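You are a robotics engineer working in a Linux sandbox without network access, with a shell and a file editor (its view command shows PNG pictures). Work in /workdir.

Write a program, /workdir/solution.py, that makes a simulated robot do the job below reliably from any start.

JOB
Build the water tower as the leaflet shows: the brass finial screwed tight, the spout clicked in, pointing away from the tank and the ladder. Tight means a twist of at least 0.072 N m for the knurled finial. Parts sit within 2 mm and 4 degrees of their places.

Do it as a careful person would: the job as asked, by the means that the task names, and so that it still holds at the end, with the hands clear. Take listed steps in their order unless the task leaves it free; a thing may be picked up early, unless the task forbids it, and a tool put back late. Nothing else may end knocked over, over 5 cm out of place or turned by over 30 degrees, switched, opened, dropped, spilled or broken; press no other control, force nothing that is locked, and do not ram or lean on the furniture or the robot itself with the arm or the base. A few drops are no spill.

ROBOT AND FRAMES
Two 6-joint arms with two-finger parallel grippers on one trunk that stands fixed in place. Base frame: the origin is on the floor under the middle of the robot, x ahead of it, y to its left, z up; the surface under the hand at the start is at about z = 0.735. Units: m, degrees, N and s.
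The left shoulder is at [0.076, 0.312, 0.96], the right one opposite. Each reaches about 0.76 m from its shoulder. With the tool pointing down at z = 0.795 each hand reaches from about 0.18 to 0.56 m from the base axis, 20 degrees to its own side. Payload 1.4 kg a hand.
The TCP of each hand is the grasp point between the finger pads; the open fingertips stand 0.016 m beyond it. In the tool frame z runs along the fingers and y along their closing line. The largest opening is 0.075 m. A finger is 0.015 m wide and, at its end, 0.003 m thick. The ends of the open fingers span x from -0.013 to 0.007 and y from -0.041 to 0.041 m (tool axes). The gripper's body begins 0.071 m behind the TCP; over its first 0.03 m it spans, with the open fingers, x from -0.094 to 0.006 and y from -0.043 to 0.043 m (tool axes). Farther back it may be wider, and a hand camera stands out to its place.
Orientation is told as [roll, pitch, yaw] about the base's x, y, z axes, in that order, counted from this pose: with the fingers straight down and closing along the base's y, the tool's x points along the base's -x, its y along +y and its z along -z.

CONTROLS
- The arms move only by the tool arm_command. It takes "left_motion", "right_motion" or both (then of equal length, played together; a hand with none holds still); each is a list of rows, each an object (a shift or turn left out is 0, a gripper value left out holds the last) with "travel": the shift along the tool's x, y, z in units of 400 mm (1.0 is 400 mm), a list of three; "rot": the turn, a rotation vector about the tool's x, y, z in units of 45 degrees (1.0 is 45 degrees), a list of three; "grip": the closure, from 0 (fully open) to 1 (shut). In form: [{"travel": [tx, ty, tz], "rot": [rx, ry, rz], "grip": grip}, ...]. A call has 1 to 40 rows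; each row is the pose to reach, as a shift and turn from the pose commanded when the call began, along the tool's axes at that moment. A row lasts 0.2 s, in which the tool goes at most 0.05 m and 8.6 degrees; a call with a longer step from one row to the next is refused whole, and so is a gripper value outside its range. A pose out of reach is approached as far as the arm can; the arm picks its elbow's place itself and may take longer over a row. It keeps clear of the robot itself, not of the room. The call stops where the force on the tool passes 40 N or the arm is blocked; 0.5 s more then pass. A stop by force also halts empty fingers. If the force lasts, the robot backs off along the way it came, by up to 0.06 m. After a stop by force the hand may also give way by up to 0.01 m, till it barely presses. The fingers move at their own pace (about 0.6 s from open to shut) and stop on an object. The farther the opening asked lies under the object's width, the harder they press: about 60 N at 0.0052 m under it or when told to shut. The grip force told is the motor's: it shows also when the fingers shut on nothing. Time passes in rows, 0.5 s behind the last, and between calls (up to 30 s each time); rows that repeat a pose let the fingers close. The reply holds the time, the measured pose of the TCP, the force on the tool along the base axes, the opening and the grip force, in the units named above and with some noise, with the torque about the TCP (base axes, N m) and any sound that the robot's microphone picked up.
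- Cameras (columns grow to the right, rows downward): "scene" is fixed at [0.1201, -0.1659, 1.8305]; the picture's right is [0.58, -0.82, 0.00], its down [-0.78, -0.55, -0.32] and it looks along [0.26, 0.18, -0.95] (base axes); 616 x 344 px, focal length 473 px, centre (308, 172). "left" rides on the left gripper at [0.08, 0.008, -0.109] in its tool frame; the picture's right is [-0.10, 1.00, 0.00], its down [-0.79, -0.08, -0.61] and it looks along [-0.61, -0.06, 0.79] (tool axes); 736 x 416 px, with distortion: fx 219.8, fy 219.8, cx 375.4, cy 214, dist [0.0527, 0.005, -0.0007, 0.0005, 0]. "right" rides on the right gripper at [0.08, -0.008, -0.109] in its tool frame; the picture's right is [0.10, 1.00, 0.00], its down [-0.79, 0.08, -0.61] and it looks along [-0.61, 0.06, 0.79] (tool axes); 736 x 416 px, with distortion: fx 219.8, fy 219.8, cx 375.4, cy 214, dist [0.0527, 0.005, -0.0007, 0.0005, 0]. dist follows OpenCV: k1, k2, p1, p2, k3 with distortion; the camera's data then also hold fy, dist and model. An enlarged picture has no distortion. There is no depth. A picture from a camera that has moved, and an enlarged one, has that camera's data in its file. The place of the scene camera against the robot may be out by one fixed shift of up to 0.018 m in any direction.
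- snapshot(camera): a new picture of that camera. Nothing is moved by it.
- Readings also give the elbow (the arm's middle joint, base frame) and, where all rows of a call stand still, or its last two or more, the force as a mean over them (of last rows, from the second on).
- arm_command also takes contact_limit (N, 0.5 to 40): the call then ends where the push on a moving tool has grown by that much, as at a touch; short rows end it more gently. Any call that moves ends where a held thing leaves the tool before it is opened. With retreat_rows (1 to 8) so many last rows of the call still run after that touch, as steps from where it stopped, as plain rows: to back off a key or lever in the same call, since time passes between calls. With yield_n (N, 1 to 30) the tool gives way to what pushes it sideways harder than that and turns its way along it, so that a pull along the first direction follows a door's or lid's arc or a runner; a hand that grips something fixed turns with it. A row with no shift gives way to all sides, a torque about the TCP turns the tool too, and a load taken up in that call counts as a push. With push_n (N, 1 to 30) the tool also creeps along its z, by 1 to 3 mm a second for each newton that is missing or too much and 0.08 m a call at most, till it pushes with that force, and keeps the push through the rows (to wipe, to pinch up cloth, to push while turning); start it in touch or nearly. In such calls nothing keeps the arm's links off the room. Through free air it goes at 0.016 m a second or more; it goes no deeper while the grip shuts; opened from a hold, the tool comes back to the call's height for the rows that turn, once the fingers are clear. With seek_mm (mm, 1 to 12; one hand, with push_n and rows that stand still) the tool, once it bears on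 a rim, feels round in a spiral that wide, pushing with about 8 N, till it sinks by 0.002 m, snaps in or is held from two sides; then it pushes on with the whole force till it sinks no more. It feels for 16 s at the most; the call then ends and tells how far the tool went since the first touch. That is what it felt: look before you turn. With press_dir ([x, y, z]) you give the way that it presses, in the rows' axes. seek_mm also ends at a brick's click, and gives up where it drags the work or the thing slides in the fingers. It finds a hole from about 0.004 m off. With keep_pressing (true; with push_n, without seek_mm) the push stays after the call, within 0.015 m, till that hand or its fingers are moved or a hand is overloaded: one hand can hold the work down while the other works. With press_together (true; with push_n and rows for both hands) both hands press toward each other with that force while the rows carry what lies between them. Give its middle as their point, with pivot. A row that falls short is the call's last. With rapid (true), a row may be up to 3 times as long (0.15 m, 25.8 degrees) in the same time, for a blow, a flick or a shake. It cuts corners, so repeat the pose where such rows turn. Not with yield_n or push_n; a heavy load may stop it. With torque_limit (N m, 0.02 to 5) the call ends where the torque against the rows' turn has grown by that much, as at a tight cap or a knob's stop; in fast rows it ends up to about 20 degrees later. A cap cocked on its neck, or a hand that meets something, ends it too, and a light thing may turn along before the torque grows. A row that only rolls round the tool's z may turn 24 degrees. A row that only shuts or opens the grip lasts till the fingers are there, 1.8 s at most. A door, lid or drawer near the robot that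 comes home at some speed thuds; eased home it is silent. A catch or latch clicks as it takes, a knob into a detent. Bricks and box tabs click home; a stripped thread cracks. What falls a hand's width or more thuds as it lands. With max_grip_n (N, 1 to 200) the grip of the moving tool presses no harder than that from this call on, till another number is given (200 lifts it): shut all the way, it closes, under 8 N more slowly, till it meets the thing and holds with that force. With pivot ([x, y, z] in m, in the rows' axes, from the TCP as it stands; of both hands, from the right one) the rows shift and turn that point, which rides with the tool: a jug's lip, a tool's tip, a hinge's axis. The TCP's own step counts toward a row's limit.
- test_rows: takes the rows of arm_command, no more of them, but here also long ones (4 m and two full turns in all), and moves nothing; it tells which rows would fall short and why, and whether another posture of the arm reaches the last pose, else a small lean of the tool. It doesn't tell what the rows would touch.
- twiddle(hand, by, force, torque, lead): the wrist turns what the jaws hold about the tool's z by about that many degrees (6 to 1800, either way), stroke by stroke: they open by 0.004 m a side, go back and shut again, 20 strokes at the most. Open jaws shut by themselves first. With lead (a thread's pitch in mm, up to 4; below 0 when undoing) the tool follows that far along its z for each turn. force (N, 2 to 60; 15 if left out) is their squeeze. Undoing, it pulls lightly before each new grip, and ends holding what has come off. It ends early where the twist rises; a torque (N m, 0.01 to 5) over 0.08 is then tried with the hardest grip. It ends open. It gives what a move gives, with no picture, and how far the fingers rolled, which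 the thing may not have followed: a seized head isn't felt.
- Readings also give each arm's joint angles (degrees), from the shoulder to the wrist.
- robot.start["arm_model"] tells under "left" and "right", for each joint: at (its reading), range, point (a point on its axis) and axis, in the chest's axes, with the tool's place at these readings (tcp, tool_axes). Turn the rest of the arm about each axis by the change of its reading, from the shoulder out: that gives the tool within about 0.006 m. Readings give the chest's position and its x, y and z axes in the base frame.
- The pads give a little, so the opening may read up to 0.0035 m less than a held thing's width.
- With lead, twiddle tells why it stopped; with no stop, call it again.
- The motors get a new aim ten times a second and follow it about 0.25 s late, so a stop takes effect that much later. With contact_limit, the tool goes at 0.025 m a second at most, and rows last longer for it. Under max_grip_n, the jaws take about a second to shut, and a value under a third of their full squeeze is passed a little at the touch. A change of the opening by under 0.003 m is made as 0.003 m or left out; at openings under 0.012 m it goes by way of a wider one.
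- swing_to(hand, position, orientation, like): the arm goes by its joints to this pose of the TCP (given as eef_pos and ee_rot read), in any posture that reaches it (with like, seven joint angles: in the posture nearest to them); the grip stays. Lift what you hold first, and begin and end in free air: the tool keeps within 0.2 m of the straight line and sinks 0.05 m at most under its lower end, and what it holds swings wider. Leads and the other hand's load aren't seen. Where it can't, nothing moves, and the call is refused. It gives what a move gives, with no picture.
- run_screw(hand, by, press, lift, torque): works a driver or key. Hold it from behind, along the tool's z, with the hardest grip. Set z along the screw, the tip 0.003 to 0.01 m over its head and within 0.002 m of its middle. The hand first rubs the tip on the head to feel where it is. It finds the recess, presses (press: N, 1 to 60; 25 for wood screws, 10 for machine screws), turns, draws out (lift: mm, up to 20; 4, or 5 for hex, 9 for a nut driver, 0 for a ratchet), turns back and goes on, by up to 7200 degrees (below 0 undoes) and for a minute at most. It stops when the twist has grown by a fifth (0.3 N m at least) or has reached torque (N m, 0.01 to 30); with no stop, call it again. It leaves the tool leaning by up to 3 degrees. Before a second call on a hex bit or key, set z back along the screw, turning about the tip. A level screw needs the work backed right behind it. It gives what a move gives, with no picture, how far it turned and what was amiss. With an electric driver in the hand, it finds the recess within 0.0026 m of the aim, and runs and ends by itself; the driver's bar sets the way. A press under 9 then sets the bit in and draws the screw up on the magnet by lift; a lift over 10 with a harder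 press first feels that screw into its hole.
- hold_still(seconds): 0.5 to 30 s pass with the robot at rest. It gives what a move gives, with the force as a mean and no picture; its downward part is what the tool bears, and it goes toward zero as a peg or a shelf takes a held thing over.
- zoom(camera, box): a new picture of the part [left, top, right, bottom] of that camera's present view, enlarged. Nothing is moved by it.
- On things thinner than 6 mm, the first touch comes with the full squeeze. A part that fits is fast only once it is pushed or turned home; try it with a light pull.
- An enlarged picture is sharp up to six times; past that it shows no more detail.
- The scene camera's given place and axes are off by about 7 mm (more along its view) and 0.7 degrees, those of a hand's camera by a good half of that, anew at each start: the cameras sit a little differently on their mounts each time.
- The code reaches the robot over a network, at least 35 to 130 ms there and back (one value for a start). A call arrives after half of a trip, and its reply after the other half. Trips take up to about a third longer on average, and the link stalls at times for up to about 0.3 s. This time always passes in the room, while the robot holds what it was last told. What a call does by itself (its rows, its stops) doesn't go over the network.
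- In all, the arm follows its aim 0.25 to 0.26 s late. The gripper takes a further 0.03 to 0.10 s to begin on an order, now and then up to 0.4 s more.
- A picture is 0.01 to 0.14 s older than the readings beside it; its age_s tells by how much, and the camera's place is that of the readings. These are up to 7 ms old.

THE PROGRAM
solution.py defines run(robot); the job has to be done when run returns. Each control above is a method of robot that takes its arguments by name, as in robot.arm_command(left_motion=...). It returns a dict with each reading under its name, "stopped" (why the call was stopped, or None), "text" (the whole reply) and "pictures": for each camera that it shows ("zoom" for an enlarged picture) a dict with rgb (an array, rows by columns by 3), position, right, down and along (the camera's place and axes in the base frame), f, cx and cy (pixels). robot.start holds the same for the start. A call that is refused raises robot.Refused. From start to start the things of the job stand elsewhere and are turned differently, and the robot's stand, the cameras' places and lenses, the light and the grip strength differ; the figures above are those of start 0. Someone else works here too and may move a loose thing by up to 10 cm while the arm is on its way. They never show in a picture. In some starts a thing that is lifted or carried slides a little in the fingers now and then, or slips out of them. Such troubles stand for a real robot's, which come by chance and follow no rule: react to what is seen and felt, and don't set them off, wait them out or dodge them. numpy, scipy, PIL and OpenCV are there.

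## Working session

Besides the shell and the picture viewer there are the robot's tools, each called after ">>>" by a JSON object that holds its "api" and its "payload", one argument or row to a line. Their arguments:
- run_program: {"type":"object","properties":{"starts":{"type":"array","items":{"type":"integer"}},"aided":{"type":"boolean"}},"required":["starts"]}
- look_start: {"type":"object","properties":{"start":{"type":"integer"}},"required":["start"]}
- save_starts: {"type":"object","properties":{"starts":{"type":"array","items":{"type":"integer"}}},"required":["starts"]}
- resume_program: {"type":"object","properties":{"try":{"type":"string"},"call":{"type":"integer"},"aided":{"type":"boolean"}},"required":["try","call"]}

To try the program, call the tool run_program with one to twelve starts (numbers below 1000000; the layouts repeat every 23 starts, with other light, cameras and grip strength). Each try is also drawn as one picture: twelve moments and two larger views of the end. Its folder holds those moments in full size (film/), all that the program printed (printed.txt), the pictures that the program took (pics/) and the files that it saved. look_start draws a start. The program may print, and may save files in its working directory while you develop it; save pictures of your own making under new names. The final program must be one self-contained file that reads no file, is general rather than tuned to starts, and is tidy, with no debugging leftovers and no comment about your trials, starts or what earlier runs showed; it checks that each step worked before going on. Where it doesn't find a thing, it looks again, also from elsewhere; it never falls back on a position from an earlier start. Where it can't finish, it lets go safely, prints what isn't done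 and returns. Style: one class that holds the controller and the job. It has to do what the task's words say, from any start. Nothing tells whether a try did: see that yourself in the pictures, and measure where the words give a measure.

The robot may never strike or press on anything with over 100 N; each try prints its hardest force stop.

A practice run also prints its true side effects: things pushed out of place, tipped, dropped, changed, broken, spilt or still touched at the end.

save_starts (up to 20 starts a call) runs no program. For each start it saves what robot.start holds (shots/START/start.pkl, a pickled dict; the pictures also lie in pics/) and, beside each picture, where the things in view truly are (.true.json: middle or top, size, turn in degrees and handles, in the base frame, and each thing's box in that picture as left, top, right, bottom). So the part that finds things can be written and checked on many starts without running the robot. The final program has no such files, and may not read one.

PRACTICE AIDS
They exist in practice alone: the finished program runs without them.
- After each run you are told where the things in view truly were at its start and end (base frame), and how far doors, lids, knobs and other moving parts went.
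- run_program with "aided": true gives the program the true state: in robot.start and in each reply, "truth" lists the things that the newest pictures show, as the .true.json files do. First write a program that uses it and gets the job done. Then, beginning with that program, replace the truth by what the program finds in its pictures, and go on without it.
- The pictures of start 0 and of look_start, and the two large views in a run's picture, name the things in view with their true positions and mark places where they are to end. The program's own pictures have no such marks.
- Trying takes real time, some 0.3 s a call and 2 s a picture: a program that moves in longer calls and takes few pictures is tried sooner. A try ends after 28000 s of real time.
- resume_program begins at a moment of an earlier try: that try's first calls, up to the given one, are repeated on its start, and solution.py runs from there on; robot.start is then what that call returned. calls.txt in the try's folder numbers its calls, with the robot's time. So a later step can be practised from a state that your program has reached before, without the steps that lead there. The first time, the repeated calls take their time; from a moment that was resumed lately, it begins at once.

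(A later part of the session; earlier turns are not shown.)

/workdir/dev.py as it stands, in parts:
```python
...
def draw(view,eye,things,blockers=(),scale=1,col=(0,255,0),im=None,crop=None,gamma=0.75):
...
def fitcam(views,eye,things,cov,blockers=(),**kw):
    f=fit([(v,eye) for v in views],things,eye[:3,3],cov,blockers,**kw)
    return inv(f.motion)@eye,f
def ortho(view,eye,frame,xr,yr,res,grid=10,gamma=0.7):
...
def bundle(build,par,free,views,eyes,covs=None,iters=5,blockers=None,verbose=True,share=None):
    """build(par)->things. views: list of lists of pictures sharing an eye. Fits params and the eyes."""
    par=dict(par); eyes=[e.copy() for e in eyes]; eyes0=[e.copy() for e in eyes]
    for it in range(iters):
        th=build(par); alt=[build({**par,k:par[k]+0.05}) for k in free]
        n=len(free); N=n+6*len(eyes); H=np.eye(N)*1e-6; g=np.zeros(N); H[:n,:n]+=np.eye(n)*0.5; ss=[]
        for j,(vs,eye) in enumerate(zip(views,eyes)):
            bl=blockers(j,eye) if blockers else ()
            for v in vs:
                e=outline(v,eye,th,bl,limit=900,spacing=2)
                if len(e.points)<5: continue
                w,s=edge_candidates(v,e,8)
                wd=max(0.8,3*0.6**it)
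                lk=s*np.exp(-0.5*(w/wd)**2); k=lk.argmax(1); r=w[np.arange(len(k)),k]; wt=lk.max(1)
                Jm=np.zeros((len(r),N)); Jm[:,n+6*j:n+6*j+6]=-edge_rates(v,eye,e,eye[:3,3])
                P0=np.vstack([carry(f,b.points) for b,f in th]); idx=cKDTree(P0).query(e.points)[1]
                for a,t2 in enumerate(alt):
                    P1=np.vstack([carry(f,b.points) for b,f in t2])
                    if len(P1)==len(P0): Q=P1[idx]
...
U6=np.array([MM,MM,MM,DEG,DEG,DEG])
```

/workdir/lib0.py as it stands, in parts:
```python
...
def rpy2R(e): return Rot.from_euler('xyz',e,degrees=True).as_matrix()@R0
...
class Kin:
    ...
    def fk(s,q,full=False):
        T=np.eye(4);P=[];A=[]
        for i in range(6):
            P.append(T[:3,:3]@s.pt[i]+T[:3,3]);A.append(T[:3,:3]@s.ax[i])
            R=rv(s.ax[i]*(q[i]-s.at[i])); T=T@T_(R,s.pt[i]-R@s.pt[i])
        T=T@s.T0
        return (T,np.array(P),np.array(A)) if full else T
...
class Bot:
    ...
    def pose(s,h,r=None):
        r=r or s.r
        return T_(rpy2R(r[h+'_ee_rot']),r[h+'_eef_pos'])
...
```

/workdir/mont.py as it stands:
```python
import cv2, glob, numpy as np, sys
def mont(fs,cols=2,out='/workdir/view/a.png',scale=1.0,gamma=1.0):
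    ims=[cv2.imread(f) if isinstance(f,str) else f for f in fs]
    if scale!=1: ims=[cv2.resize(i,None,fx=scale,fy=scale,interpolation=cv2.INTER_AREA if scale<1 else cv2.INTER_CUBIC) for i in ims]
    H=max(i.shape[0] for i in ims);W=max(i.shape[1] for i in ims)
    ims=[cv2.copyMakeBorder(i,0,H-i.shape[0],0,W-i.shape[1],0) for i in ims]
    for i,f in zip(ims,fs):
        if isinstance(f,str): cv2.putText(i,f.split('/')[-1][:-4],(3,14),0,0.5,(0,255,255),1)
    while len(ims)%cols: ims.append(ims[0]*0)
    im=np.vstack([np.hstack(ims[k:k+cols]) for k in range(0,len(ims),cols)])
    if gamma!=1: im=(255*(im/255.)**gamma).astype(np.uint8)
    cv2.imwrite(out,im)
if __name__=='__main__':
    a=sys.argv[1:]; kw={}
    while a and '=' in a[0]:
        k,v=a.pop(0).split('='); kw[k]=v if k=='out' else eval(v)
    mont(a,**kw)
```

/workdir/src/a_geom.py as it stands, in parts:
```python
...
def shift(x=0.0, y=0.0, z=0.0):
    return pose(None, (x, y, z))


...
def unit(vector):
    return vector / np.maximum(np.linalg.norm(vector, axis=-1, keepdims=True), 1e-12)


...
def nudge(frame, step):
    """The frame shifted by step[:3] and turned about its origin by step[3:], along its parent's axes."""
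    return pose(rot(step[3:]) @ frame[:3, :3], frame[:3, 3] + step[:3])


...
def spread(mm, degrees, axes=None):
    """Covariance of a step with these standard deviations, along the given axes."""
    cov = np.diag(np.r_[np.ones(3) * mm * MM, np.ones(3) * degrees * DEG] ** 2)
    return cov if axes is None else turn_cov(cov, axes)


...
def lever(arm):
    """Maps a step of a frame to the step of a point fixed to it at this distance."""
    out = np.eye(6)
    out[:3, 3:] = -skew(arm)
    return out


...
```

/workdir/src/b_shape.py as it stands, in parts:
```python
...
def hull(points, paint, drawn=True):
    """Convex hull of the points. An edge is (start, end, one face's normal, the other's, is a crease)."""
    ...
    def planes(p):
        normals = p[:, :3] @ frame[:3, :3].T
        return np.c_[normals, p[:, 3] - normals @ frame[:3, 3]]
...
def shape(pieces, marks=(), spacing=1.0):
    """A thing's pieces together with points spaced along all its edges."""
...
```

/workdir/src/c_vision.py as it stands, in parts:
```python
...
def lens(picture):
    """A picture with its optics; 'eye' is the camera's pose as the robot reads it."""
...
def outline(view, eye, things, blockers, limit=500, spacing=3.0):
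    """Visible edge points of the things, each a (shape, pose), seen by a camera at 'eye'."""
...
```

```bash
cd /workdir; cat > t5.py <<'E'
from dev import *
from lib0 import Kin, rpy2R, J
out,am=pickle.load(open('cal0.pkl','rb'))
for h in('right','left'):
    K=Kin(am[h]); O=[o for o in out if o['h']==h and o['tag']=='cal' and o['share']>0.6]
    rows=[];qp=None
    for o in O:
        q=np.radians(np.array(o['r'][h+'_joint angles'])[J]); T,P,A=K.fk(q,True)
        Tr=pose(rpy2R(o['r'][h+'_ee_rot']),o['r'][h+'_eef_pos'])
        c=o['read'][:3,3]; Jm=np.vstack([np.cross(A,c-P).T,A.T]); R=T[:3,:3]
        pts=[P[2],P[3],P[3]+R[:,2]*0.1,P[3]+R[:,0]*0.1]
        tau=lambda i,k: A[i]@np.cross(pts[k]-P[i],-EZ)
        rows.append(dict(q=q,J=Jm,R=R,e=gap(o['read'],o['true']),cov=o['cov']+spread(0.2,0.03),fk=gap(T,Tr)/U6,tau=np.array([[tau(i,k) for k in range(4)] for i in range(6)]),dq=np.sign(q-qp) if qp is not None else np.zeros(6),lag=np.linalg.solve(np.vstack([np.cross(A,T[:3,3]-P).T,A.T]),gap(Tr,o['cmd'])),f=np.r_[o['r'][h+'_wrist_force'],o['r'][h+'_wrist_torque']])); qp=q
    print(h,'fk-read',np.std([r['fk'] for r in rows],0),np.mean([r['fk'] for r in rows],0))
    print('lag deg',np.std([r['lag'] for r in rows],0)/DEG,np.mean([r['lag']*r['dq'] for r in rows],0)/DEG,np.mean([r['lag'] for r in rows],0)/DEG)
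    def run(name,feat,show=False):
        Xs=[];ys=[]
        for r in rows:
            cols=[np.kron(np.eye(2),r['R'])@np.diag([4*MM]*3+[0.4*DEG]*3)]+feat(r); Xs.append(np.column_stack(cols))
        W=[np.linalg.cholesky(np.linalg.inv(r['cov']+spread(0.5,0.1))).T for r in rows]
        Am=np.vstack([w@x for w,x in zip(W,Xs)]);b=np.concatenate([w@r['e'] for w,r in zip(W,rows)])
        th=np.linalg.solve(Am.T@Am+np.eye(Am.shape[1]),Am.T@b)
        res=np.array([r['e']-x@th for r,x in zip(rows,Xs)])
        print(name,'rms',res.std(0)/U6,'\n    ',th.round(2))
        return res
    off=lambda r:[r['J']*3*DEG]
    run('off',off)
    gr=lambda r:[r['J'][:,i]*r['tau'][i,k]*10*DEG for i,ks in((1,(0,1,2)),(2,(1,2)),(3,(2,3)),(4,(2,3)),(5,(3,))) for k in ks]
    run('off+grav',lambda r:off(r)+gr(r))
    bl=lambda r:[r['J']*r['dq']*DEG]
    run('off+grav+backlash',lambda r:off(r)+gr(r)+bl(r))
    sc=lambda r:[r['J']*(r['q']-K.at)*DEG]
    run('off+grav+scale',lambda r:off(r)+gr(r)+sc(r))
    lg=lambda r:[r['J']*r['lag']]
    res=run('off+grav+lag',lambda r:off(r)+gr(r)+lg(r))
    if h=='right':
      res=run('off',off)
      for r,e in zip(rows,res): print(np.round(r['q']/DEG).astype(int),(np.linalg.solve(r['J'],e)/DEG).round(1),r['dq'].astype(int))
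E
python3 t5.py
```

```text
right fk-read [0.225 0.275 0.193 0.047 0.048 0.051] [-0.072  0.006 -0.049  0.016  0.014  0.001]
lag deg [0.184 0.258 0.364 0.355 0.358 0.452] [0.098 0.043 0.003 0.109 0.286 0.385] [-0.057  0.022  0.044  0.032 -0.07  -0.116]
off rms [0.513 0.629 1.042 0.211 0.148 0.141] 
     [-0.68  0.7   1.29 -0.47 -0.72 -0.27 -0.19  0.07  0.01 -0.   -0.62 -1.03]
off+grav rms [0.533 0.569 1.054 0.183 0.122 0.137] 
     [-0.9   0.67  1.19 -0.41 -1.71 -0.27 -0.18 -0.19 -0.25 -0.14 -0.62 -1.02 -0.29 -0.2   0.5   0.81 -0.38  0.43 -0.5  -0.44 -0.54  0.65]
off+grav+backlash rms [0.515 0.474 0.992 0.172 0.114 0.136] 
     [-0.92  0.66  1.1  -0.45 -1.79 -0.27 -0.18 -0.16 -0.08 -0.18 -0.61 -1.02 -0.2  -0.28  0.54  0.77 -0.52  0.47 -0.55 -0.46 -0.57  0.46 -0.07 -0.05  0.02  0.02 -0.05 -0.03]
off+grav+scale rms [0.535 0.601 1.019 0.18  0.121 0.135] 
     [-0.91  0.69  1.04 -0.41 -1.19 -0.27 -0.18 -0.24  0.1  -0.2  -0.62 -1.03  0.23 -0.17  0.36  0.35 -0.26  0.71 -0.33 -0.04 -0.37  0.61  0.12 -1.23 -0.19  0.19  0.56 -0.03]
off+grav+lag rms [0.515 0.564 1.026 0.18  0.113 0.138] 
     [-0.89  0.64  1.2  -0.49 -1.69 -0.27 -0.17 -0.12 -0.21 -0.14 -0.61 -1.01 -0.22 -0.11  0.35  0.7  -0.34  0.44 -0.49 -0.4  -0.52  0.53 -0.11 -0.28 -0.12 -0.03 -0.03 -0.02]
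off rms [0.513 0.629 1.042 0.211 0.148 0.141] 
     [-0.68  0.7   1.29 -0.47 -0.72 -0.27 -0.19  0.07  0.01 -0.   -0.62 -1.03]
[ 42  18  92  67 117  98] [ 0.3 -0.2  0.6 -0.6  0.3  0. ] [0 0 0 0 0 0]
[ 39  -8 116  42 107  40] [ 0.3 -0.1  0.3 -0.2  0.2 -0.2] [-1 -1  1 -1 -1 -1]
[ 23   4 113  49  87 -14] [ 0.2 -0.2  0.3 -0.3  0.2  0. ] [-1  1 -1  1 -1 -1]
[ 15   8 108  59  77 -61] [ 0.4 -0.2 -0.1  0.1  0.4  0.4] [-1  1 -1  1 -1 -1]
[ 19 -18 131  32  79 -16] [ 0.  -0.2  0.3 -0.1  0.1 -0.2] [ 1 -1  1 -1  1  1]
[ 18  18  84  75  84 -54] [ 0.2 -0.2  0.2 -0.1  0.2  0.4] [-1  1 -1  1  1 -1]
[ 7 38 61 80 90  0] [-0.  -0.1 -0.1  0.  -0.3  0. ] [-1  1 -1  1  1  1]
[ -9 -19 122  58  53 -65] [ 0.1 -0.2  0.5 -0.7 -0.2  0.2] [-1 -1  1 -1 -1 -1]
[  1  17  96  58  66 -82] [-0.  -0.1 -0.2  0.1  0.   0.2] [ 1  1 -1  1  1 -1]
[  8  35  71  70  88 -11] [-0.2 -0.1 -0.1  0.1 -0.3  0. ] [ 1  1 -1  1  1  1]
[42 20 80 69 89  1] [ 0.3  0.3 -0.1  0.1  0.3  0.1] [ 1 -1  1 -1  1  1]
[36 15 97 50 92  8] [ 0.   0.1  0.2 -0.1  0.2 -0.1] [-1 -1  1 -1  1  1]
[ 20  13  92  58  86 -12] [ 0.  -0.1  0.   0.1  0.3  0.1] [-1 -1 -1  1 -1 -1]
[ 26  19  93  61 103  56] [-0.1 -0.3  0.4 -0.3 -0.1  0. ] [1 1 1 1 1 1]
[ 34  -4 115  45 102  16] [ 0.  -0.1  0.3 -0.2  0.2 -0.1] [ 1 -1  1 -1 -1 -1]
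[ 42  16  83  78 103  69] [ 0.2 -0.2  0.5 -0.4  0.4  0.3] [ 1  1 -1  1  1  1]
[ 44   1 113  52 117  72] [ 0.1 -0.1  0.3 -0.3  0.2 -0. ] [ 1 -1  1 -1  1  1]
[28 20 87 67 93 28] [ 0.1 -0.3  0.4 -0.3  0.2  0.1] [-1  1 -1  1 -1 -1]
[ 44  31  72  74 105  85] [ 0.3 -0.2  0.5 -0.4  0.3  0.2] [ 1  1 -1  1  1  1]
[ 38  16  88  78 100 110] [ 0.4 -0.3  0.5 -0.5  0.4  0.5] [-1 -1  1  1 -1  1]
[ 32   8 105  70 105 108] [ 0.4 -0.3  0.4 -0.5  0.2  0.5] [-1 -1  1 -1  1 -1]
[ 27  26  74  73 100  57] [ 0.3 -0.2  0.2 -0.2  0.1  0.2] [-1  1 -1  1 -1 -1]
[ 33   7 105  57  95  36] [ 0.1 -0.2  0.4 -0.3  0.3  0.2] [ 1 -1  1 -1 -1 -1]
[ -4 -14 134  16  71 -25] [-0.  -0.1 -0.1  0.2 -0.3  0.1] [-1 -1  1 -1 -1 -1]
[16 28 78 67 91 16] [-0.1 -0.3  0.1 -0.  -0.1  0.1] [ 1  1 -1  1  1  1]
[  5   3 108  54  68 -40] [ 0.2 -0.2  0.1 -0.   0.1  0.1] [-1 -1  1 -1 -1 -1]
[ 14   3 103  63  91   7] [-0.1 -0.3  0.1 -0.1 -0.1  0. ] [ 1  1 -1  1  1  1]
[ 28  38  63  73  87 -39] [ 0.   0.3 -0.5  0.4  0.4  0.2] [ 1  1 -1  1 -1 -1]
[36 19 94 48 98 20] [-0.   0.1  0.1 -0.   0.1 -0.2] [ 1 -1  1 -1  1  1]
[  5  14  90  57  72 -31] [-0.  -0.2 -0.2  0.3  0.   0.1] [-1 -1 -1  1 -1 -1]
[ 32   4  98  66  90 -10] [ 0.3 -0.1  0.3 -0.2  0.2  0.2] [ 1 -1  1  1  1  1]
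[ -7 -17 126  53  64 -51] [-0.  -0.3  0.3 -0.3 -0.2  0.1] [-1 -1  1 -1 -1 -1]
[47 22 80 67 92  5] [ 0.   0.3 -0.1  0.2  0.3  0.1] [ 1  1 -1  1  1  1]
[ -5  -8 114  60  60 -48] [-0.1 -0.1  0.3 -0.4 -0.2  0. ] [-1 -1  1 -1 -1 -1]
left fk-read [0.242 0.238 0.35  0.048 0.056 0.048] [ 0.062  0.039 -0.015  0.009 -0.014  0.005]
lag deg [0.111 0.356 0.578 0.437 0.322 0.326] [0.021 0.159 0.098 0.239 0.213 0.274] [-0.051  0.1   -0.171  0.196 -0.058 -0.031]
off rms [2.102 2.955 3.159 0.192 0.193 0.163] 
     [-0.81  1.13  0.99 -0.23  0.78 -0.47 -0.4   0.75 -0.82  1.61 -0.04 -0.22]
off+grav rms [1.574 2.914 1.974 0.318 0.209 0.185] 
     [-0.66  0.87  1.61  0.46 -0.35 -0.41 -0.42  0.23  0.03  1.92  0.06 -0.22 -1.17  1.63 -0.7  -3.72  2.06 -0.57 -0.23 -0.75 -0.79  0.08]
off+grav+backlash rms [1.698 2.597 1.982 0.323 0.217 0.202] 
     [-0.67  0.9   1.22  0.43  0.12 -0.41 -0.39  0.46  0.31  1.77  0.08 -0.2  -0.91  1.2  -0.55 -3.63  1.79 -0.61 -0.21 -1.09 -0.61 -0.39 -0.14 -0.13 -0.14 -0.02 -0.16 -0.16]
off+grav+scale rms [1.62  2.487 1.888 0.322 0.204 0.269] 
     [-0.87  0.86  0.06  0.37  0.87 -0.39 -0.02  0.5   0.92  1.37  0.04 -0.16 -0.61  0.71 -0.04 -3.61  1.33  0.14 -0.19 -0.79 -0.41 -0.64 -0.86 -1.56 -0.55  0.66  0.11 -0.39]
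off+grav+lag rms [1.538 2.864 1.872 0.307 0.217 0.17 ] 
     [-0.7   0.94  1.41  0.51 -0.09 -0.43 -0.41  0.65 -0.23  1.78  0.07 -0.21 -0.59  0.99 -0.61 -3.17  1.94 -0.41 -0.22 -0.92 -0.75 -0.05 -0.31 -0.16  0.06  0.36 -0.03 -0.33]
```

```bash
cd /workdir; cat > t5.py <<'E'
from dev import *
from lib0 import Kin, rpy2R, J
from scipy.optimize import least_squares
out,am=pickle.load(open('cal0.pkl','rb'))
for h in('right','left'):
    K=Kin(am[h]); O=[o for o in out if o['h']==h and o['tag']=='cal' and o['share']>0.6]
    rows=[];qp=None
    for o in O:
        q=np.radians(np.array(o['r'][h+'_joint angles'])[J]); T,P,A=K.fk(q,True)
        Tr=pose(rpy2R(o['r'][h+'_ee_rot']),o['r'][h+'_eef_pos'])
        R=T[:3,:3]
        pts=[P[2],P[3],P[3]+R[:,2]*0.1,P[3]+R[:,0]*0.1]
        tau=lambda i,k: A[i]@np.cross(pts[k]-P[i],-EZ)
        rows.append(dict(q=q,X=inv(T)@o['read'],true=o['true'],W=np.linalg.cholesky(np.linalg.inv(o['cov']+spread(0.3,0.07))).T,sh=o['share'],tau=np.array([[tau(i,k) for k in range(4)] for i in range(6)]),dq=np.sign(q-qp) if qp is not None else np.zeros(6),lag=np.linalg.solve(np.vstack([np.cross(A,T[:3,3]-P).T,A.T]),gap(Tr,o['cmd'])))); qp=q
    def run(name,n,feat,show=False):
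        def err(th):
            return np.array([gap(K.fk(r['q']+th[6:12]*3*DEG+feat(r,th[12:]))@r['X']@nudge(np.eye(4),th[:6]*np.r_[[4*MM]*3,[0.4*DEG]*3]),r['true']) for r in rows])
        s=least_squares(lambda th:np.r_[np.concatenate([r['W']@e for r,e in zip(rows,err(th))]),th*0.7],np.zeros(12+n),loss='cauchy',f_scale=1.5)
        e=err(s.x)/U6
        print(h,name,'cost %.1f'%s.cost,'mad',(1.48*np.median(abs(e),0)).round(2),'\n    ',s.x.round(2))
        if show: print(np.c_[e,[r['sh'] for r in rows]][np.abs(e[:,:3]).max(1)>1.5].round(1))
    run('off',0,lambda r,t:0,True)
    def gr(r,t):
        ta=r['tau']; return np.array([0,t[0]*(ta[1,0]*0.6+ta[1,1]+0.7*ta[1,2]),t[1]*(ta[2,1]+0.7*ta[2,2]),t[2]*ta[3,2]*5,t[3]*ta[4,2]*5,0])*3*DEG
    run('grav',4,gr)
    run('grav+sign',10,lambda r,t:gr(r,t)+t[4:]*np.tanh(np.r_[0,r['tau'][1,1]+0.6*r['tau'][1,0],r['tau'][2,1],r['tau'][3,2],r['tau'][4,2],r['tau'][5,3]]/0.005)*DEG)
    run('grav+bl',10,lambda r,t:gr(r,t)+t[4:]*r['dq']*DEG)
    run('grav+lag',10,lambda r,t:gr(r,t)+t[4:]*r['lag'])
    run('grav+scale',10,lambda r,t:gr(r,t)+t[4:]*(r['q']-K.at)*DEG)
E
time python3 t5.py
```

```text
right off cost 126.4 mad [0.67 0.7  1.39 0.26 0.18 0.14] 
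     [ 0.59 -0.23  1.46 -0.9   0.38  0.01 -0.21  0.08  0.04 -0.03 -0.66 -1.05]
[[-1.7  0.7 -1.5 -0.1 -0.4  0.3  0.8]
 [-0.6  1.5  2.5 -0.5 -0.1 -0.   0.7]
 [ 0.   0.   1.5 -0.2 -0.  -0.1  0.7]
 [ 0.1 -0.5  1.5  0.2 -0.1 -0.2  0.8]
 [-1.2  1.8  0.4 -0.  -0.2  0.   0.8]
 [-0.3 -0.1  1.6  0.1 -0.1 -0.2  0.8]
 [ 0.1  0.5  1.6 -0.6 -0.  -0.2  0.7]
 [-0.7  0.2  2.2 -0.1  0.1 -0.1  0.7]]
right grav cost 112.8 mad [0.65 0.68 1.29 0.24 0.13 0.15] 
     [ 0.56 -0.43  1.58 -0.85  0.37  0.04 -0.19 -0.01 -0.25 -0.01 -0.63 -1.05  0.14  0.52  0.41 -0.15]
right grav+sign cost 109.1 mad [0.51 0.71 1.13 0.26 0.12 0.15] 
     [ 0.54 -0.44  1.6  -0.94  0.33  0.02 -0.19  0.01 -0.16 -0.02 -0.64 -1.04  0.1   0.36  0.27 -0.01 -0.    0.   -0.05  0.12 -0.06  0.02]
right grav+bl cost 108.0 mad [0.55 0.47 1.17 0.22 0.11 0.15] 
     [ 0.57 -0.36  1.52 -0.77  0.39  0.07 -0.2  -0.04 -0.08 -0.04 -0.63 -1.04  0.17  0.21  0.33 -0.2  -0.05 -0.05 -0.01 -0.   -0.04 -0.04]
right grav+lag cost 109.2 mad [0.61 0.61 1.23 0.21 0.11 0.16] 
     [ 0.54 -0.39  1.55 -0.81  0.41  0.1  -0.19 -0.02  0.06 -0.03 -0.62 -1.04  0.15 -0.14  0.46 -0.18 -0.01 -0.22 -0.02  0.07 -0.03 -0.06]
right grav+scale cost 107.7 mad [0.76 0.5  1.21 0.22 0.13 0.13] 
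     [ 0.56 -0.16  1.46 -0.62  0.39  0.09 -0.18 -0.43  0.16 -0.11 -0.63 -1.05  0.75 -0.15  0.54  0.67  0.13 -1.29 -0.16  0.16  1.4  -0.03]
left off cost 282.8 mad [1.53 2.56 3.17 0.2  0.16 0.18] 
     [ 2.27  0.71  1.12  0.77  0.61 -0.   -0.31  0.61 -0.42  1.38 -0.03 -0.14]
[[ -1.5  -1.5   0.3  -0.1   0.2   0.    0.9]
 [  0.5  -5.2  -1.4  -0.3  -0.1  -0.1   0.8]
 [  0.9   5.   -2.1  -0.1  -0.1   0.2   0.7]
 [  0.8  -0.7  -5.2  -0.2   0.1  -0.2   0.8]
 [  1.9   6.8   3.1   0.4   0.    0.2   0.8]
 [  1.2   5.    3.6   0.1  -0.3  -0.    0.7]
 [  2.   -7.1   0.4  -0.   -0.1  -0.1   0.8]
 [  0.3  -1.7  -2.1   0.2  -0.   -0.3   0.8]
 [ -0.3  -1.1   4.4   0.3  -0.3   0.1   0.8]
 [  2.8  -4.1  -4.3   0.2  -0.2  -0.2   0.8]
 [  3.8  -9.6  -2.8  -0.2  -0.4   0.    0.8]
 [  5.3  -7.1  -3.5  -0.1  -0.2  -0.2   0.8]
 [  3.5  -2.6  -8.4  -0.3  -0.   -0.3   0.8]
 [ -0.8  -0.8  -4.9  -0.2   0.2  -0.2   0.8]
 [  0.7   6.8  -0.4   0.2   0.1   0.1   0.8]
 [ -0.4  -2.1   3.6   0.   -0.    0.    0.8]
 [  1.2   5.    3.4   0.1  -0.1   0.1   0.8]
 [  0.2  -6.7   0.1   0.   -0.   -0.3   0.8]
 [  1.9   0.3   4.6   0.1  -0.1   0.    0.8]
 [  1.4   1.2   3.1   0.1   0.1  -0.    0.8]
 [ -0.6   3.1  -0.4   0.1  -0.    0.1   0.8]
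 [ -0.2  -2.5   2.3  -0.1  -0.1   0.1   0.7]
 [  3.2   0.3   2.9  -0.1  -0.2   0.2   0.7]
 [  1.    3.5   0.6   0.1   0.1  -0.1   0.8]
 [  2.2   1.4  -0.5  -0.   -0.2   0.    0.8]
 [  0.6   4.4  -0.8   0.1   0.2  -0.1   0.8]
 [  1.    1.7  -6.1  -0.1   0.2  -0.4   0.8]
 [-10.5  -0.7   2.7   0.2   0.5  -0.3   0.8]]
left grav cost 268.1 mad [1.08 3.41 2.64 0.28 0.14 0.22] 
     [ 2.2   0.18  1.34  0.35  0.2  -0.3  -0.32  0.8  -1.31  1.48  0.04 -0.13 -0.24  1.52  0.47 -0.06]
left grav+sign cost 259.1 mad [0.99 2.9  2.63 0.27 0.11 0.16] 
     [ 2.28  0.44  1.24  0.31  0.12 -0.31 -0.3   0.7  -0.85  1.34  0.05 -0.13 -0.21  0.93  0.32 -0.26 -0.    0.21 -0.25  0.21  0.16 -0.11]
left grav+bl cost 251.6 mad [0.83 3.56 2.13 0.25 0.11 0.19] 
     [ 2.21  0.23  1.27  0.43 -0.03 -0.43 -0.31  0.75 -1.43  1.44  0.07 -0.12 -0.19  1.88  0.4  -0.15 -0.04 -0.09 -0.06 -0.1   0.01 -0.14]
left grav+lag cost 251.6 mad [1.05 2.61 2.32 0.25 0.12 0.12] 
     [ 2.25  0.56  0.94  0.75  0.36 -0.23 -0.27  0.78 -0.62  1.32  0.04 -0.08 -0.12  0.1   0.5  -0.22 -0.81 -0.34 -0.11  0.06 -0.01 -0.35]
left grav+scale cost 248.3 mad [1.41 3.18 1.69 0.25 0.16 0.17] 
     [ 2.29  0.57  1.1   0.97 -0.22 -0.61 -0.36  0.4  -0.64  1.2   0.11 -0.09  0.52  0.4   0.95  0.27  0.15 -1.57 -0.26  0.35  1.02 -0.3 ]
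real	0m30.173s
user	0m30.263s
sys	0m0.060s
```

```bash
cd /workdir; cat > t5.py <<'E'
from dev import *
from lib0 import Kin, rpy2R, J
from scipy.optimize import least_squares
out,am=pickle.load(open('cal0.pkl','rb'))
for h in('right','left'):
    K=Kin(am[h]); O=[o for o in out if o['h']==h and o['tag']=='cal' and o['share']>0.6]
    rows=[];qp=None
    for o in O:
        q=np.radians(np.array(o['r'][h+'_joint angles'])[J]); T,P,A=K.fk(q,True)
        Tr=pose(rpy2R(o['r'][h+'_ee_rot']),o['r'][h+'_eef_pos'])
        R=T[:3,:3]
        pts=[P[2],P[3],P[3]+R[:,2]*0.1,P[3]+R[:,0]*0.1]
        tau=lambda i,k: A[i]@np.cross(pts[k]-P[i],-EZ)
        c=o['read'][:3,3]
        rows.append(dict(q=q,P=P,A=A,R=R,c=c,J=np.vstack([np.cross(A,c-P).T,A.T]),T=T,X=inv(T)@o['read'],true=o['true'],W=np.linalg.cholesky(np.linalg.inv(o['cov']+spread(0.3,0.07))).T,sh=o['share'],tau=np.array([[tau(i,k) for k in range(4)] for i in range(6)]),dq=np.sign(q-qp) if qp is not None else np.zeros(6),lag=np.linalg.solve(np.vstack([np.cross(A,T[:3,3]-P).T,A.T]),gap(Tr,o['cmd'])))); qp=q
    print(np.std([gap(rows[0]['X'],r['X'])/U6 for r in rows],0))
    # nonlinear core, then linear extras
    def core(th,r): return K.fk(r['q']+th[6:12]*3*DEG)@r['X']@nudge(np.eye(4),th[:6]*np.r_[[4*MM]*3,[0.4*DEG]*3])
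    def run(name,feat):
        th=np.zeros(12); F=[np.column_stack([np.kron(np.eye(2),(r['T']@r['X'])[:3,:3])@np.diag([4*MM]*3+[0.4*DEG]*3),r['J']*3*DEG]+feat(r)) for r in rows]
        x=np.zeros(F[0].shape[1])
        for it in range(6):
            e=np.array([gap(core(x,r),r['true'])-f[:,12:]@x[12:] for r,f in zip(rows,F)])
            w=[1/np.sqrt(1+((r['W']@ee)**2).sum()/20) for r,ee in zip(rows,e)]
            Am=np.vstack([a*r['W']@f for a,r,f in zip(w,rows,F)]);b=np.concatenate([a*r['W']@ee for a,r,ee in zip(w,rows,e)])
            x+=np.linalg.solve(Am.T@Am+np.eye(len(x)),Am.T@b-x)
        print(h,name,'chi %.0f'%(b@b),'mad',(1.48*np.median(abs(e/U6),0)).round(2),'\n    ',x.round(2))
    z3=np.zeros((3,3))
    ws=lambda r:[np.vstack([np.eye(3),z3])*5*MM]
    wt=lambda r:[lever(r['c']-K.pt[0])[:,3:5]*DEG]
    ll=lambda r:[np.r_[unit(r['P'][i+1]-r['P'][i]),0,0,0]*2*MM for i in(1,2)]
    def gr(r):
        ta=r['tau']; return [(r['J']*np.array([0,(ta[1,0]*0.6+ta[1,1]+0.7*ta[1,2]),(ta[2,1]+0.7*ta[2,2]),ta[3,2]*5,ta[4,2]*5,0])*3*DEG)[:,1:5]]
    run('none',lambda r:[])
    run('ws',ws); run('ws+wt',lambda r:ws(r)+wt(r)); run('ws+gr',lambda r:ws(r)+gr(r)); run('ws+gr+ll',lambda r:ws(r)+gr(r)+ll(r))
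    run('ws+gr+bl',lambda r:ws(r)+gr(r)+[r['J']*r['dq']*DEG]); run('ws+gr+lag',lambda r:ws(r)+gr(r)+[r['J']*r['lag']])
E
time python3 t5.py
```

```text
[0.504 0.366 0.263 0.036 0.079 0.046]
right none chi 258 mad [1.03 0.68 1.42 0.24 0.25 0.14] 
     [ 0.64 -0.17  1.48 -0.71  0.42 -0.04 -0.21  0.09 -0.02  0.03 -0.64 -1.05]
right ws chi 252 mad [1.12 0.71 1.31 0.25 0.28 0.14] 
     [ 0.64 -0.28  1.43 -0.77  0.42 -0.06 -0.21  0.04  0.15 -0.08 -0.65 -1.04  0.28  0.07  0.3 ]
right ws+wt chi 121 mad [0.46 0.58 0.48 0.08 0.11 0.13] 
     [ 0.4   0.01  1.22 -0.24  0.89  0.39 -0.22  0.31  0.1  -0.06 -0.74 -1.01  0.3   0.04 -0.26 -0.19 -1.17]
right ws+gr chi 229 mad [1.08 0.62 1.4  0.21 0.2  0.14] 
     [ 0.58 -0.15  1.32 -0.54  0.44 -0.01 -0.21 -0.07 -0.09  0.01 -0.64 -1.04  0.21  0.12 -0.18  0.15  0.3   0.2  -0.26]
right ws+gr+ll chi 226 mad [1.03 0.7  1.32 0.2  0.2  0.14] 
     [ 0.56  0.    1.19 -0.52  0.46  0.01 -0.21 -0.08 -0.02 -0.03 -0.63 -1.04  0.23  0.16 -0.04  0.15  0.24  0.24 -0.3  -0.55  0.08]
right ws+gr+bl chi 218 mad [1.08 0.47 1.29 0.2  0.23 0.15] 
     [ 0.59 -0.11  1.29 -0.47  0.45 -0.   -0.2  -0.09  0.09 -0.03 -0.63 -1.03  0.18  0.06 -0.1   0.21 -0.06  0.19 -0.31 -0.05 -0.06 -0.    0.   -0.04 -0.05]
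right ws+gr+lag chi 222 mad [1.03 0.58 1.33 0.21 0.23 0.16] 
     [ 0.54 -0.1   1.26 -0.53  0.51  0.04 -0.2  -0.1   0.11  0.02 -0.62 -1.03  0.24  0.13 -0.28  0.18 -0.16  0.23 -0.27 -0.01 -0.29 -0.11 -0.03 -0.03 -0.05]
[0.229 0.342 0.248 0.06  0.058 0.051]
left none chi 537 mad [1.74 3.38 3.17 0.19 0.21 0.18] 
     [ 1.56  0.27  1.15  0.99  0.47 -0.21 -0.4   0.71 -0.69  1.54 -0.04 -0.22]
left ws chi 270 mad [1.11 1.08 1.39 0.2  0.27 0.18] 
     [-0.14  0.75  0.46  1.22  1.55  1.1  -0.05  0.12  0.05  1.44 -0.16  0.12  3.78  0.31 -0.68]
left ws+wt chi 185 mad [0.51 0.82 0.58 0.12 0.08 0.16] 
     [ 0.13  0.67  0.22  0.81  1.02  0.67 -0.06  0.2  -0.    1.49 -0.23  0.19  3.76  0.22 -1.11  0.32 -0.72]
left ws+gr chi 237 mad [0.72 0.71 1.21 0.15 0.28 0.15] 
     [-0.2   0.54  0.63  0.78  1.4   1.04 -0.05 -0.22 -0.04  1.51 -0.14  0.12  4.07  0.1  -0.95  0.29  0.24  0.44  0.23]
left ws+gr+ll chi 236 mad [0.71 0.76 1.06 0.14 0.29 0.16] 
     [-0.18  0.53  0.66  0.79  1.37  1.01 -0.06 -0.27  0.06  1.44 -0.14  0.11  3.99  0.11 -0.65  0.33  0.24  0.45  0.22 -0.24  0.44]
left ws+gr+bl chi 227 mad [0.76 0.75 1.37 0.14 0.26 0.14] 
     [-0.18  0.53  0.6   0.8   1.36  1.   -0.06 -0.19  0.1   1.49 -0.13  0.12  3.99  0.1  -0.92  0.28 -0.08  0.45  0.13 -0.04 -0.06 -0.04 -0.03 -0.07 -0.06]
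left ws+gr+lag chi 212 mad [0.71 0.54 1.16 0.15 0.25 0.13] 
     [-0.17  0.52  0.6   0.8   1.32  0.96 -0.06 -0.25  0.02  1.51 -0.12  0.12  4.03  0.07 -1.    0.33  0.07  0.52  0.13 -0.4  -0.31 -0.1   0.01 -0.12 -0.13]
real	0m1.165s
user	0m1.256s
sys	0m0.069s
```

```bash
cd /workdir; python3 - <<'E'
s=open('t5.py').read()
i=s.index("    run('none'")
s=s[:i]+'''    ws=lambda r:[np.vstack([np.eye(3),z3])*10*MM]
    b=lambda r:ws(r)+wt(r)
    run('b',b); run('b+gr',lambda r:b(r)+gr(r)); run('b+ll',lambda r:b(r)+ll(r))
    run('b+gr+bl',lambda r:b(r)+gr(r)+[r['J']*r['dq']*DEG]); run('b+gr+lag',lambda r:b(r)+gr(r)+[r['J']*r['lag']])
    run('b+gr+lag+sc',lambda r:b(r)+gr(r)+[r['J']*r['lag'],r['J']*(r['q']-K.at)*DEG])
    sg=lambda r:[(r['J']*np.tanh(np.r_[0,r['tau'][1,1]+0.6*r['tau'][1,0],r['tau'][2,1],r['tau'][3,2],r['tau'][4,2],r['tau'][5,3]]/0.01)*DEG)[:,3:]]
    run('b+gr+lag+sg',lambda r:b(r)+gr(r)+[r['J']*r['lag']]+sg(r))
    run('b+gr+lag+ll',lambda r:b(r)+gr(r)+[r['J']*r['lag']]+ll(r))
'''
open('t5.py','w').write(s)
E
python3 t5.py
```

```text
[0.504 0.366 0.263 0.036 0.079 0.046]
right b chi 121 mad [0.47 0.58 0.47 0.08 0.11 0.13] 
     [ 0.4   0.01  1.22 -0.24  0.89  0.39 -0.22  0.31  0.1  -0.06 -0.74 -1.01  0.15  0.02 -0.14 -0.19 -1.17]
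right b+gr chi 106 mad [0.45 0.49 0.5  0.07 0.07 0.13] 
     [ 0.41 -0.36  1.58 -0.55  0.89  0.41 -0.22  0.28 -0.03 -0.03 -0.74 -1.01  0.17  0.02 -0.01 -0.13 -1.31  0.1   0.25  0.28  0.39]
right b+ll chi 120 mad [0.5  0.54 0.47 0.08 0.11 0.14] 
     [ 0.39  0.09  1.15 -0.23  0.89  0.4  -0.22  0.32  0.11 -0.08 -0.74 -1.01  0.17  0.03 -0.11 -0.19 -1.17 -0.23 -0.1 ]
right b+gr+bl chi 85 mad [0.4  0.36 0.49 0.06 0.06 0.07] 
     [ 0.44 -0.35  1.59 -0.56  0.86  0.41 -0.21  0.31 -0.02 -0.06 -0.74 -1.01  0.15 -0.02  0.05 -0.13 -1.32  0.11  0.24  0.28  0.4  -0.06 -0.02  0.    0.01 -0.04 -0.03]
right b+gr+lag chi 103 mad [0.46 0.48 0.5  0.07 0.06 0.11] 
     [ 0.42 -0.34  1.57 -0.54  0.87  0.4  -0.22  0.29  0.03 -0.04 -0.74 -1.01  0.17  0.01  0.01 -0.13 -1.31  0.1   0.14  0.31  0.39 -0.13 -0.04  0.01  0.04 -0.05 -0.04]
right b+gr+lag+sc chi 96 mad [0.47 0.51 0.53 0.07 0.07 0.11] 
     [ 0.41 -0.19  1.46 -0.45  0.9   0.44 -0.2   0.14  0.14 -0.02 -0.74 -1.01  0.25  0.03 -0.14 -0.18 -1.23  0.18 -0.01  0.16  0.45 -0.16 -0.02  0.01  0.04 -0.03 -0.01  0.21
 -0.15 -0.09 -0.17  0.3  -0.  ]
right b+gr+lag+sg chi 101 mad [0.44 0.49 0.48 0.06 0.06 0.11] 
     [ 0.41 -0.33  1.58 -0.61  0.86  0.39 -0.22  0.29  0.03 -0.03 -0.74 -1.01  0.17  0.02 -0.03 -0.12 -1.31  0.1   0.08  0.23  0.4  -0.12 -0.06 -0.03 -0.02 -0.04 -0.03  0.09
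  0.01  0.02]
right b+gr+lag+ll chi 101 mad [0.44 0.5  0.45 0.06 0.06 0.11] 
     [ 0.42 -0.38  1.62 -0.57  0.87  0.4  -0.21  0.23  0.1  -0.06 -0.74 -1.01  0.15 -0.01  0.05 -0.13 -1.33  0.15  0.1   0.37  0.41 -0.14 -0.02  0.02  0.04 -0.04 -0.04 -0.1
  0.43]
[0.229 0.342 0.248 0.06  0.058 0.051]
left b chi 185 mad [0.51 0.84 0.54 0.12 0.08 0.17] 
     [ 0.13  0.69  0.22  0.82  1.02  0.68 -0.05  0.2  -0.01  1.5  -0.23  0.19  1.89  0.12 -0.58  0.32 -0.72]
left b+gr chi 158 mad [0.42 0.68 0.61 0.11 0.12 0.13] 
     [ 0.06  0.44  0.5   0.41  0.99  0.71 -0.06  0.01 -0.11  1.53 -0.21  0.18  1.98  0.07 -0.56  0.22 -0.71  0.17  0.3   0.36  0.3 ]
left b+ll chi 181 mad [0.46 0.7  0.74 0.12 0.08 0.17] 
     [ 0.14  0.82  0.1   0.79  1.03  0.69 -0.05  0.19 -0.01  1.48 -0.23  0.19  1.97  0.04 -0.57  0.35 -0.66 -0.34 -0.54]
left b+gr+bl chi 139 mad [0.41 0.57 0.58 0.09 0.08 0.11] 
     [ 0.07  0.46  0.48  0.43  0.95  0.67 -0.06  0.06 -0.08  1.53 -0.2   0.18  1.95  0.08 -0.59  0.18 -0.79  0.18  0.14  0.38  0.2  -0.05 -0.05 -0.02 -0.02 -0.09 -0.05]
left b+gr+lag chi 133 mad [0.37 0.48 0.67 0.11 0.1  0.11] 
     [ 0.06  0.46  0.47  0.49  0.93  0.67 -0.06 -0.01 -0.07  1.53 -0.2   0.19  2.01  0.05 -0.61  0.16 -0.77  0.22  0.21  0.39  0.19 -0.37 -0.2  -0.09 -0.05 -0.24 -0.11]
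left b+gr+lag+sc chi 129 mad [0.4  0.39 0.68 0.1  0.1  0.11] 
     [ 0.07  0.4   0.51  0.37  0.91  0.66 -0.09 -0.06  0.16  1.46 -0.2   0.18  2.03  0.03 -0.49  0.16 -0.81  0.33 -0.11  0.53 -0.01 -0.4  -0.2  -0.1  -0.06 -0.25 -0.12  0.07
 -0.24 -0.04  0.12 -0.31  0.07]
left b+gr+lag+sg chi 107 mad [0.36 0.41 0.75 0.1  0.08 0.1 ] 
     [ 0.07  0.49  0.51  0.3   0.91  0.68 -0.05 -0.02  0.1   1.46 -0.19  0.19  2.    0.05 -0.57  0.16 -0.72  0.22 -0.07  0.31 -0.05 -0.42 -0.18 -0.1  -0.08 -0.3  -0.12  0.19
  0.2  -0.02]
left b+gr+lag+ll chi 133 mad [0.42 0.47 0.66 0.12 0.1  0.11] 
     [ 0.08  0.47  0.46  0.5   0.92  0.66 -0.06  0.   -0.04  1.49 -0.2   0.18  2.    0.04 -0.53  0.15 -0.78  0.22  0.21  0.39  0.19 -0.37 -0.21 -0.09 -0.04 -0.24 -0.11 -0.17
  0.02]
```

```bash
cd /workdir; cat > t6.py <<'E'
from dev import *
from lib0 import rpy2R
L=pickle.load(open('runs/006_start0/log.pkl','rb'))['log']
own=[l for l in L if l['tag']=='own']; oth=[l for l in L if l['tag']=='other']
tool=lambda l,h:pose(rpy2R(l['r'][h+'_ee_rot']),l['r'][h+'_eef_pos'])
l=own[7]; v=lens(l['pic']); X=inv(tool(l,'right'))@v.eye@shift(1.7e-3,-1e-3,6e-3); print(X)
XZ=lambda y:pose(np.c_[EX,EZ,-EY],(0,y,0)); YZ=lambda x:pose(np.c_[EY,EZ,EX],(x,0,0))
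a=ortho(v,X,XZ(0.0375),(-100,20),(-80,30),0.2,gamma=0.5); b=ortho(v,X,XZ(-0.0375),(-100,20),(-80,30),0.2,gamma=0.5)
c=ortho(v,X,YZ(0.006),(-75,75),(-80,30),0.2,gamma=0.5)
l=oth[1]; v=lens(l['pic'])
T=tool(l,'right'); E=inv(T)@v.eye
print(E[:3,3])
d=ortho(v,E,XZ(0.04),(-120,60),(-130,60),0.33,gamma=0.5)
mont([a,b,c,d],cols=2)
E
python3 t6.py
```

```text
[[ 0.097 -0.786 -0.611  0.078]
 [ 0.995  0.076  0.06  -0.005]
 [-0.001 -0.614  0.789 -0.105]
 [ 0.     0.     0.     1.   ]]
[-0.04   0.332 -0.131]
```

View /workdir/view/a.png

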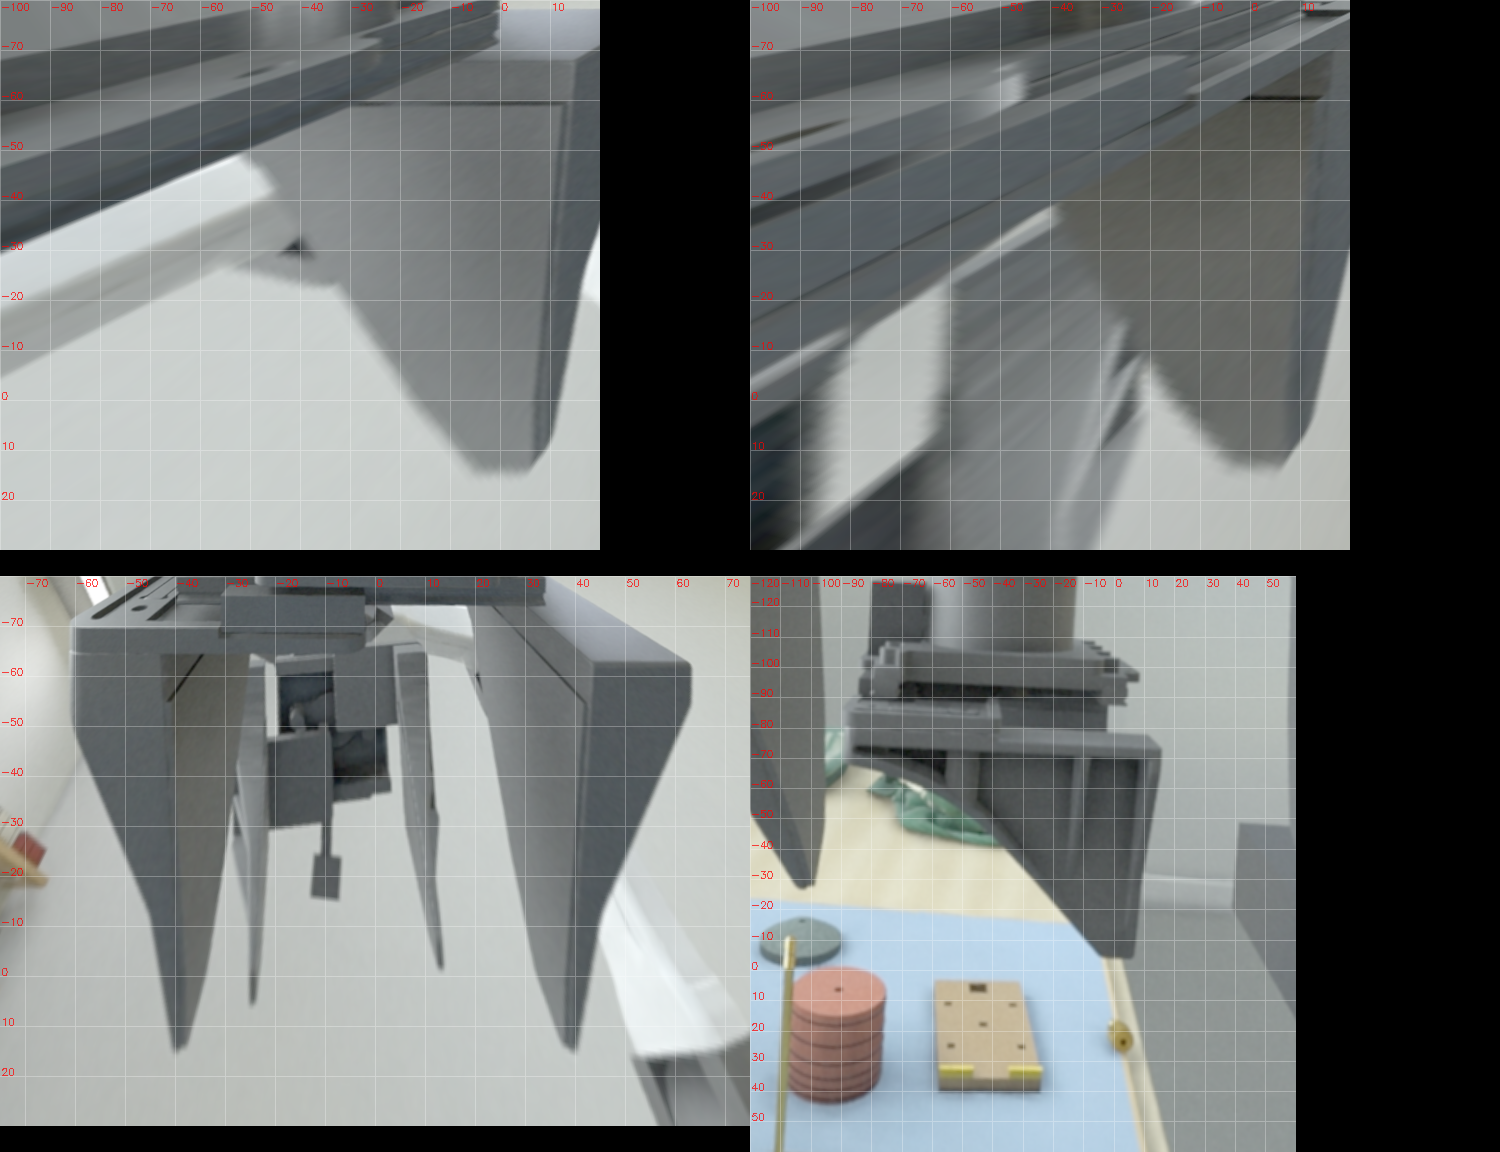

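```bash
cd /workdir; python3 - <<'E'
s=open('dev.py').read()
s=s.replace("th=build(par); alt=[build({**par,k:par[k]+0.05}) for k in free]","TH=build(par); ALT=[build({**par,k:par[k]+0.05}) for k in free]")
s=s.replace("            for v in vs:\n                e=outline(v,eye,th,bl","            for v in vs:\n                th,alt=(TH[v.key],[a[v.key] for a in ALT]) if isinstance(TH,dict) else (TH,ALT)\n                e=outline(v,eye,th,bl")
open('dev.py','w').write(s)
E
cat > t6.py <<'E'
from dev import *
from lib0 import rpy2R
L=pickle.load(open('runs/006_start0/log.pkl','rb'))['log']
own=[l for l in L if l['tag']=='own']
tool=lambda l,h:pose(rpy2R(l['r'][h+'_ee_rot']),l['r'][h+'_eef_pos'])
def finger(p,s):
    yi=lambda z:p.y0+p.k*(16-z)/100
    xf=lambda z:p.xa+p.kx*(16-z)/100
    xr=lambda z:p.xb-p.kr*(16-z)/100
    lv=[(p.zt,None),(p.zc,p.t0),(p.z1,p.t1),(p.z2,p.t2)]
    def sec(z,t):
        t=p.tt if t is None else t
        return [(xf(z),s*yi(z),z),(xr(z),s*yi(z),z),(xf(z),s*t,z),(xr(z),s*(yi(z)+1.5),z)]
    ps=[hull(sec(*lv[0])+sec(*lv[1])+sec(*lv[2]),'any',False),hull(sec(*lv[2])+sec(*lv[3]),'any',False)]
    S=[np.array(sec(*l))*MM for l in lv]
    E=[(S[k][2],S[k+1][2]) for k in range(3)]+[(S[0][0],S[0][2]),(S[0][0],S[0][1]),(S[0][1],S[2][1]+0.5*(S[3][1]-S[2][1]))]
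    n=unit(np.array([0.6,0,-0.8]))
    for q in ps: q.planes[:,3]+=1
    return shape(ps,[(a,b,n,n,True) for a,b in E])
def build(par):
    p=SimpleNamespace(**par); F={s:finger(p,s) for s in(-1,1)}
    return {w:[(F[s],shift(y=s*w/2)) for s in(-1,1)] for w in(0.075,0.038,0.0)}
par=dict(y0=0,k=2,xa=5.5,kx=0,xb=-5,kr=73,zt=16,zc=14,t0=2.8,tt=1.5,z1=-10,t1=7,z2=-50,t2=23)
V=[];eyes=[]
for h,ls in(('left',own[:6]),('right',own[6:])):
    vs=[]
    for l in ls:
        v=lens(l['pic']); v.key=l['r'][h+'_gripper_width']; 
        if v.key>0: vs.append(v)
    e=inv(tool(ls[0],h))@vs[0].eye
    e,f=fitcam(vs[:2],e,build(par)[0.075],spread(4,0.4)); print(f.share,f.step/U6)
    V.append(vs); eyes.append(e)
par,eyes=bundle(build,par,[k for k in par if k not in('zt','xa','z2','y0')],V,eyes,covs=[spread(3,0.3)]*2,iters=9)
th=build(par)
ims=[draw(V[1][k],eyes[1],th[V[1][k].key],scale=2) for k in(0,2)]
mont([ims[0][100:600],ims[1][100:600]],cols=1)
G=[]
for i in list(range(26)):
    s=pickle.load(open(f'shots/{i}/start.pkl','rb'))
    for h in('left','right'):
        v=lens(s['pictures'][h]); e0=inv(pose(rpy2R(s[h+'_ee_rot']),s[h+'_eef_pos']))@v.eye
        e,f=fitcam([v],e0,th[0.075],spread(4,1)); G.append(np.r_[gap(np.eye(4),e0@inv(e))/U6,gap(e0,e)/U6,f.share])
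G=np.array(G); print(np.median(G,0)); print(G.std(0)); print(G[:6])
print({k:round(float(v),2) for k,v in par.items()})
E
python3 t6.py
```

```text
0.7518072289156627 [ 0.945 -3.038  0.829  0.05   1.019 -0.798]
0.7317073170731707 [ 1.346 -0.712 -4.371  0.468  0.974  0.284]
k=2.94(0.13) kx=1.20(0.43) xb=-8.08(0.17) kr=78.50(0.87) zc=14.85(1.37) t0=2.92(0.25) tt=2.52(0.31) z1=-10.99(0.19) t1=7.57(0.06) t2=23.94(0.17)
[(0.89, 0.39), (0.92, 0.3), (0.82, 0.36), (0.86, 0.32), (0.89, 0.34), (0.94, 0.27), (0.93, 0.38), (0.95, 0.32)]
[ 0.623  0.088 -0.87  -0.007  0.703 -0.067  0.602 -0.175  1.866  0.007 -0.703  0.067  0.954]
[3.426 2.39  3.81  0.262 0.241 0.286 3.437 2.268 3.725 0.262 0.241 0.286 0.03 ]
[[ 2.652 -0.432 -2.641  0.271  0.506 -0.064 -1.724  0.018  3.29  -0.271 -0.506  0.064  0.944]
 [ 3.549 -2.523 -6.907  0.415  0.902  0.431 -1.992  1.203  8.171 -0.415 -0.902 -0.431  0.976]
 [-0.171 -0.428  0.052  0.248  0.577 -0.315  1.221  0.399  0.723 -0.248 -0.577  0.315  0.955]
 [ 5.32   0.986 -3.777 -0.038  1.002 -0.107 -3.476 -0.774  5.112  0.038 -1.002  0.107  0.902]
 [ 2.151 -3.808  0.365 -0.482  0.81  -0.229 -0.664  5.035  0.842  0.482 -0.81   0.229  0.968]
 [-0.067  3.315 -3.704 -0.215  0.902  0.285  1.667 -3.328  4.95   0.215 -0.902 -0.285  0.957]]
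{'y0': 0.0, 'k': 2.94, 'xa': 5.5, 'kx': 1.2, 'xb': -8.08, 'kr': 78.5, 'zt': 16.0, 'zc': 14.85, 't0': 2.92, 'tt': 2.52, 'z1': -10.99, 't1': 7.57, 'z2': -50.0, 't2': 23.94}
```

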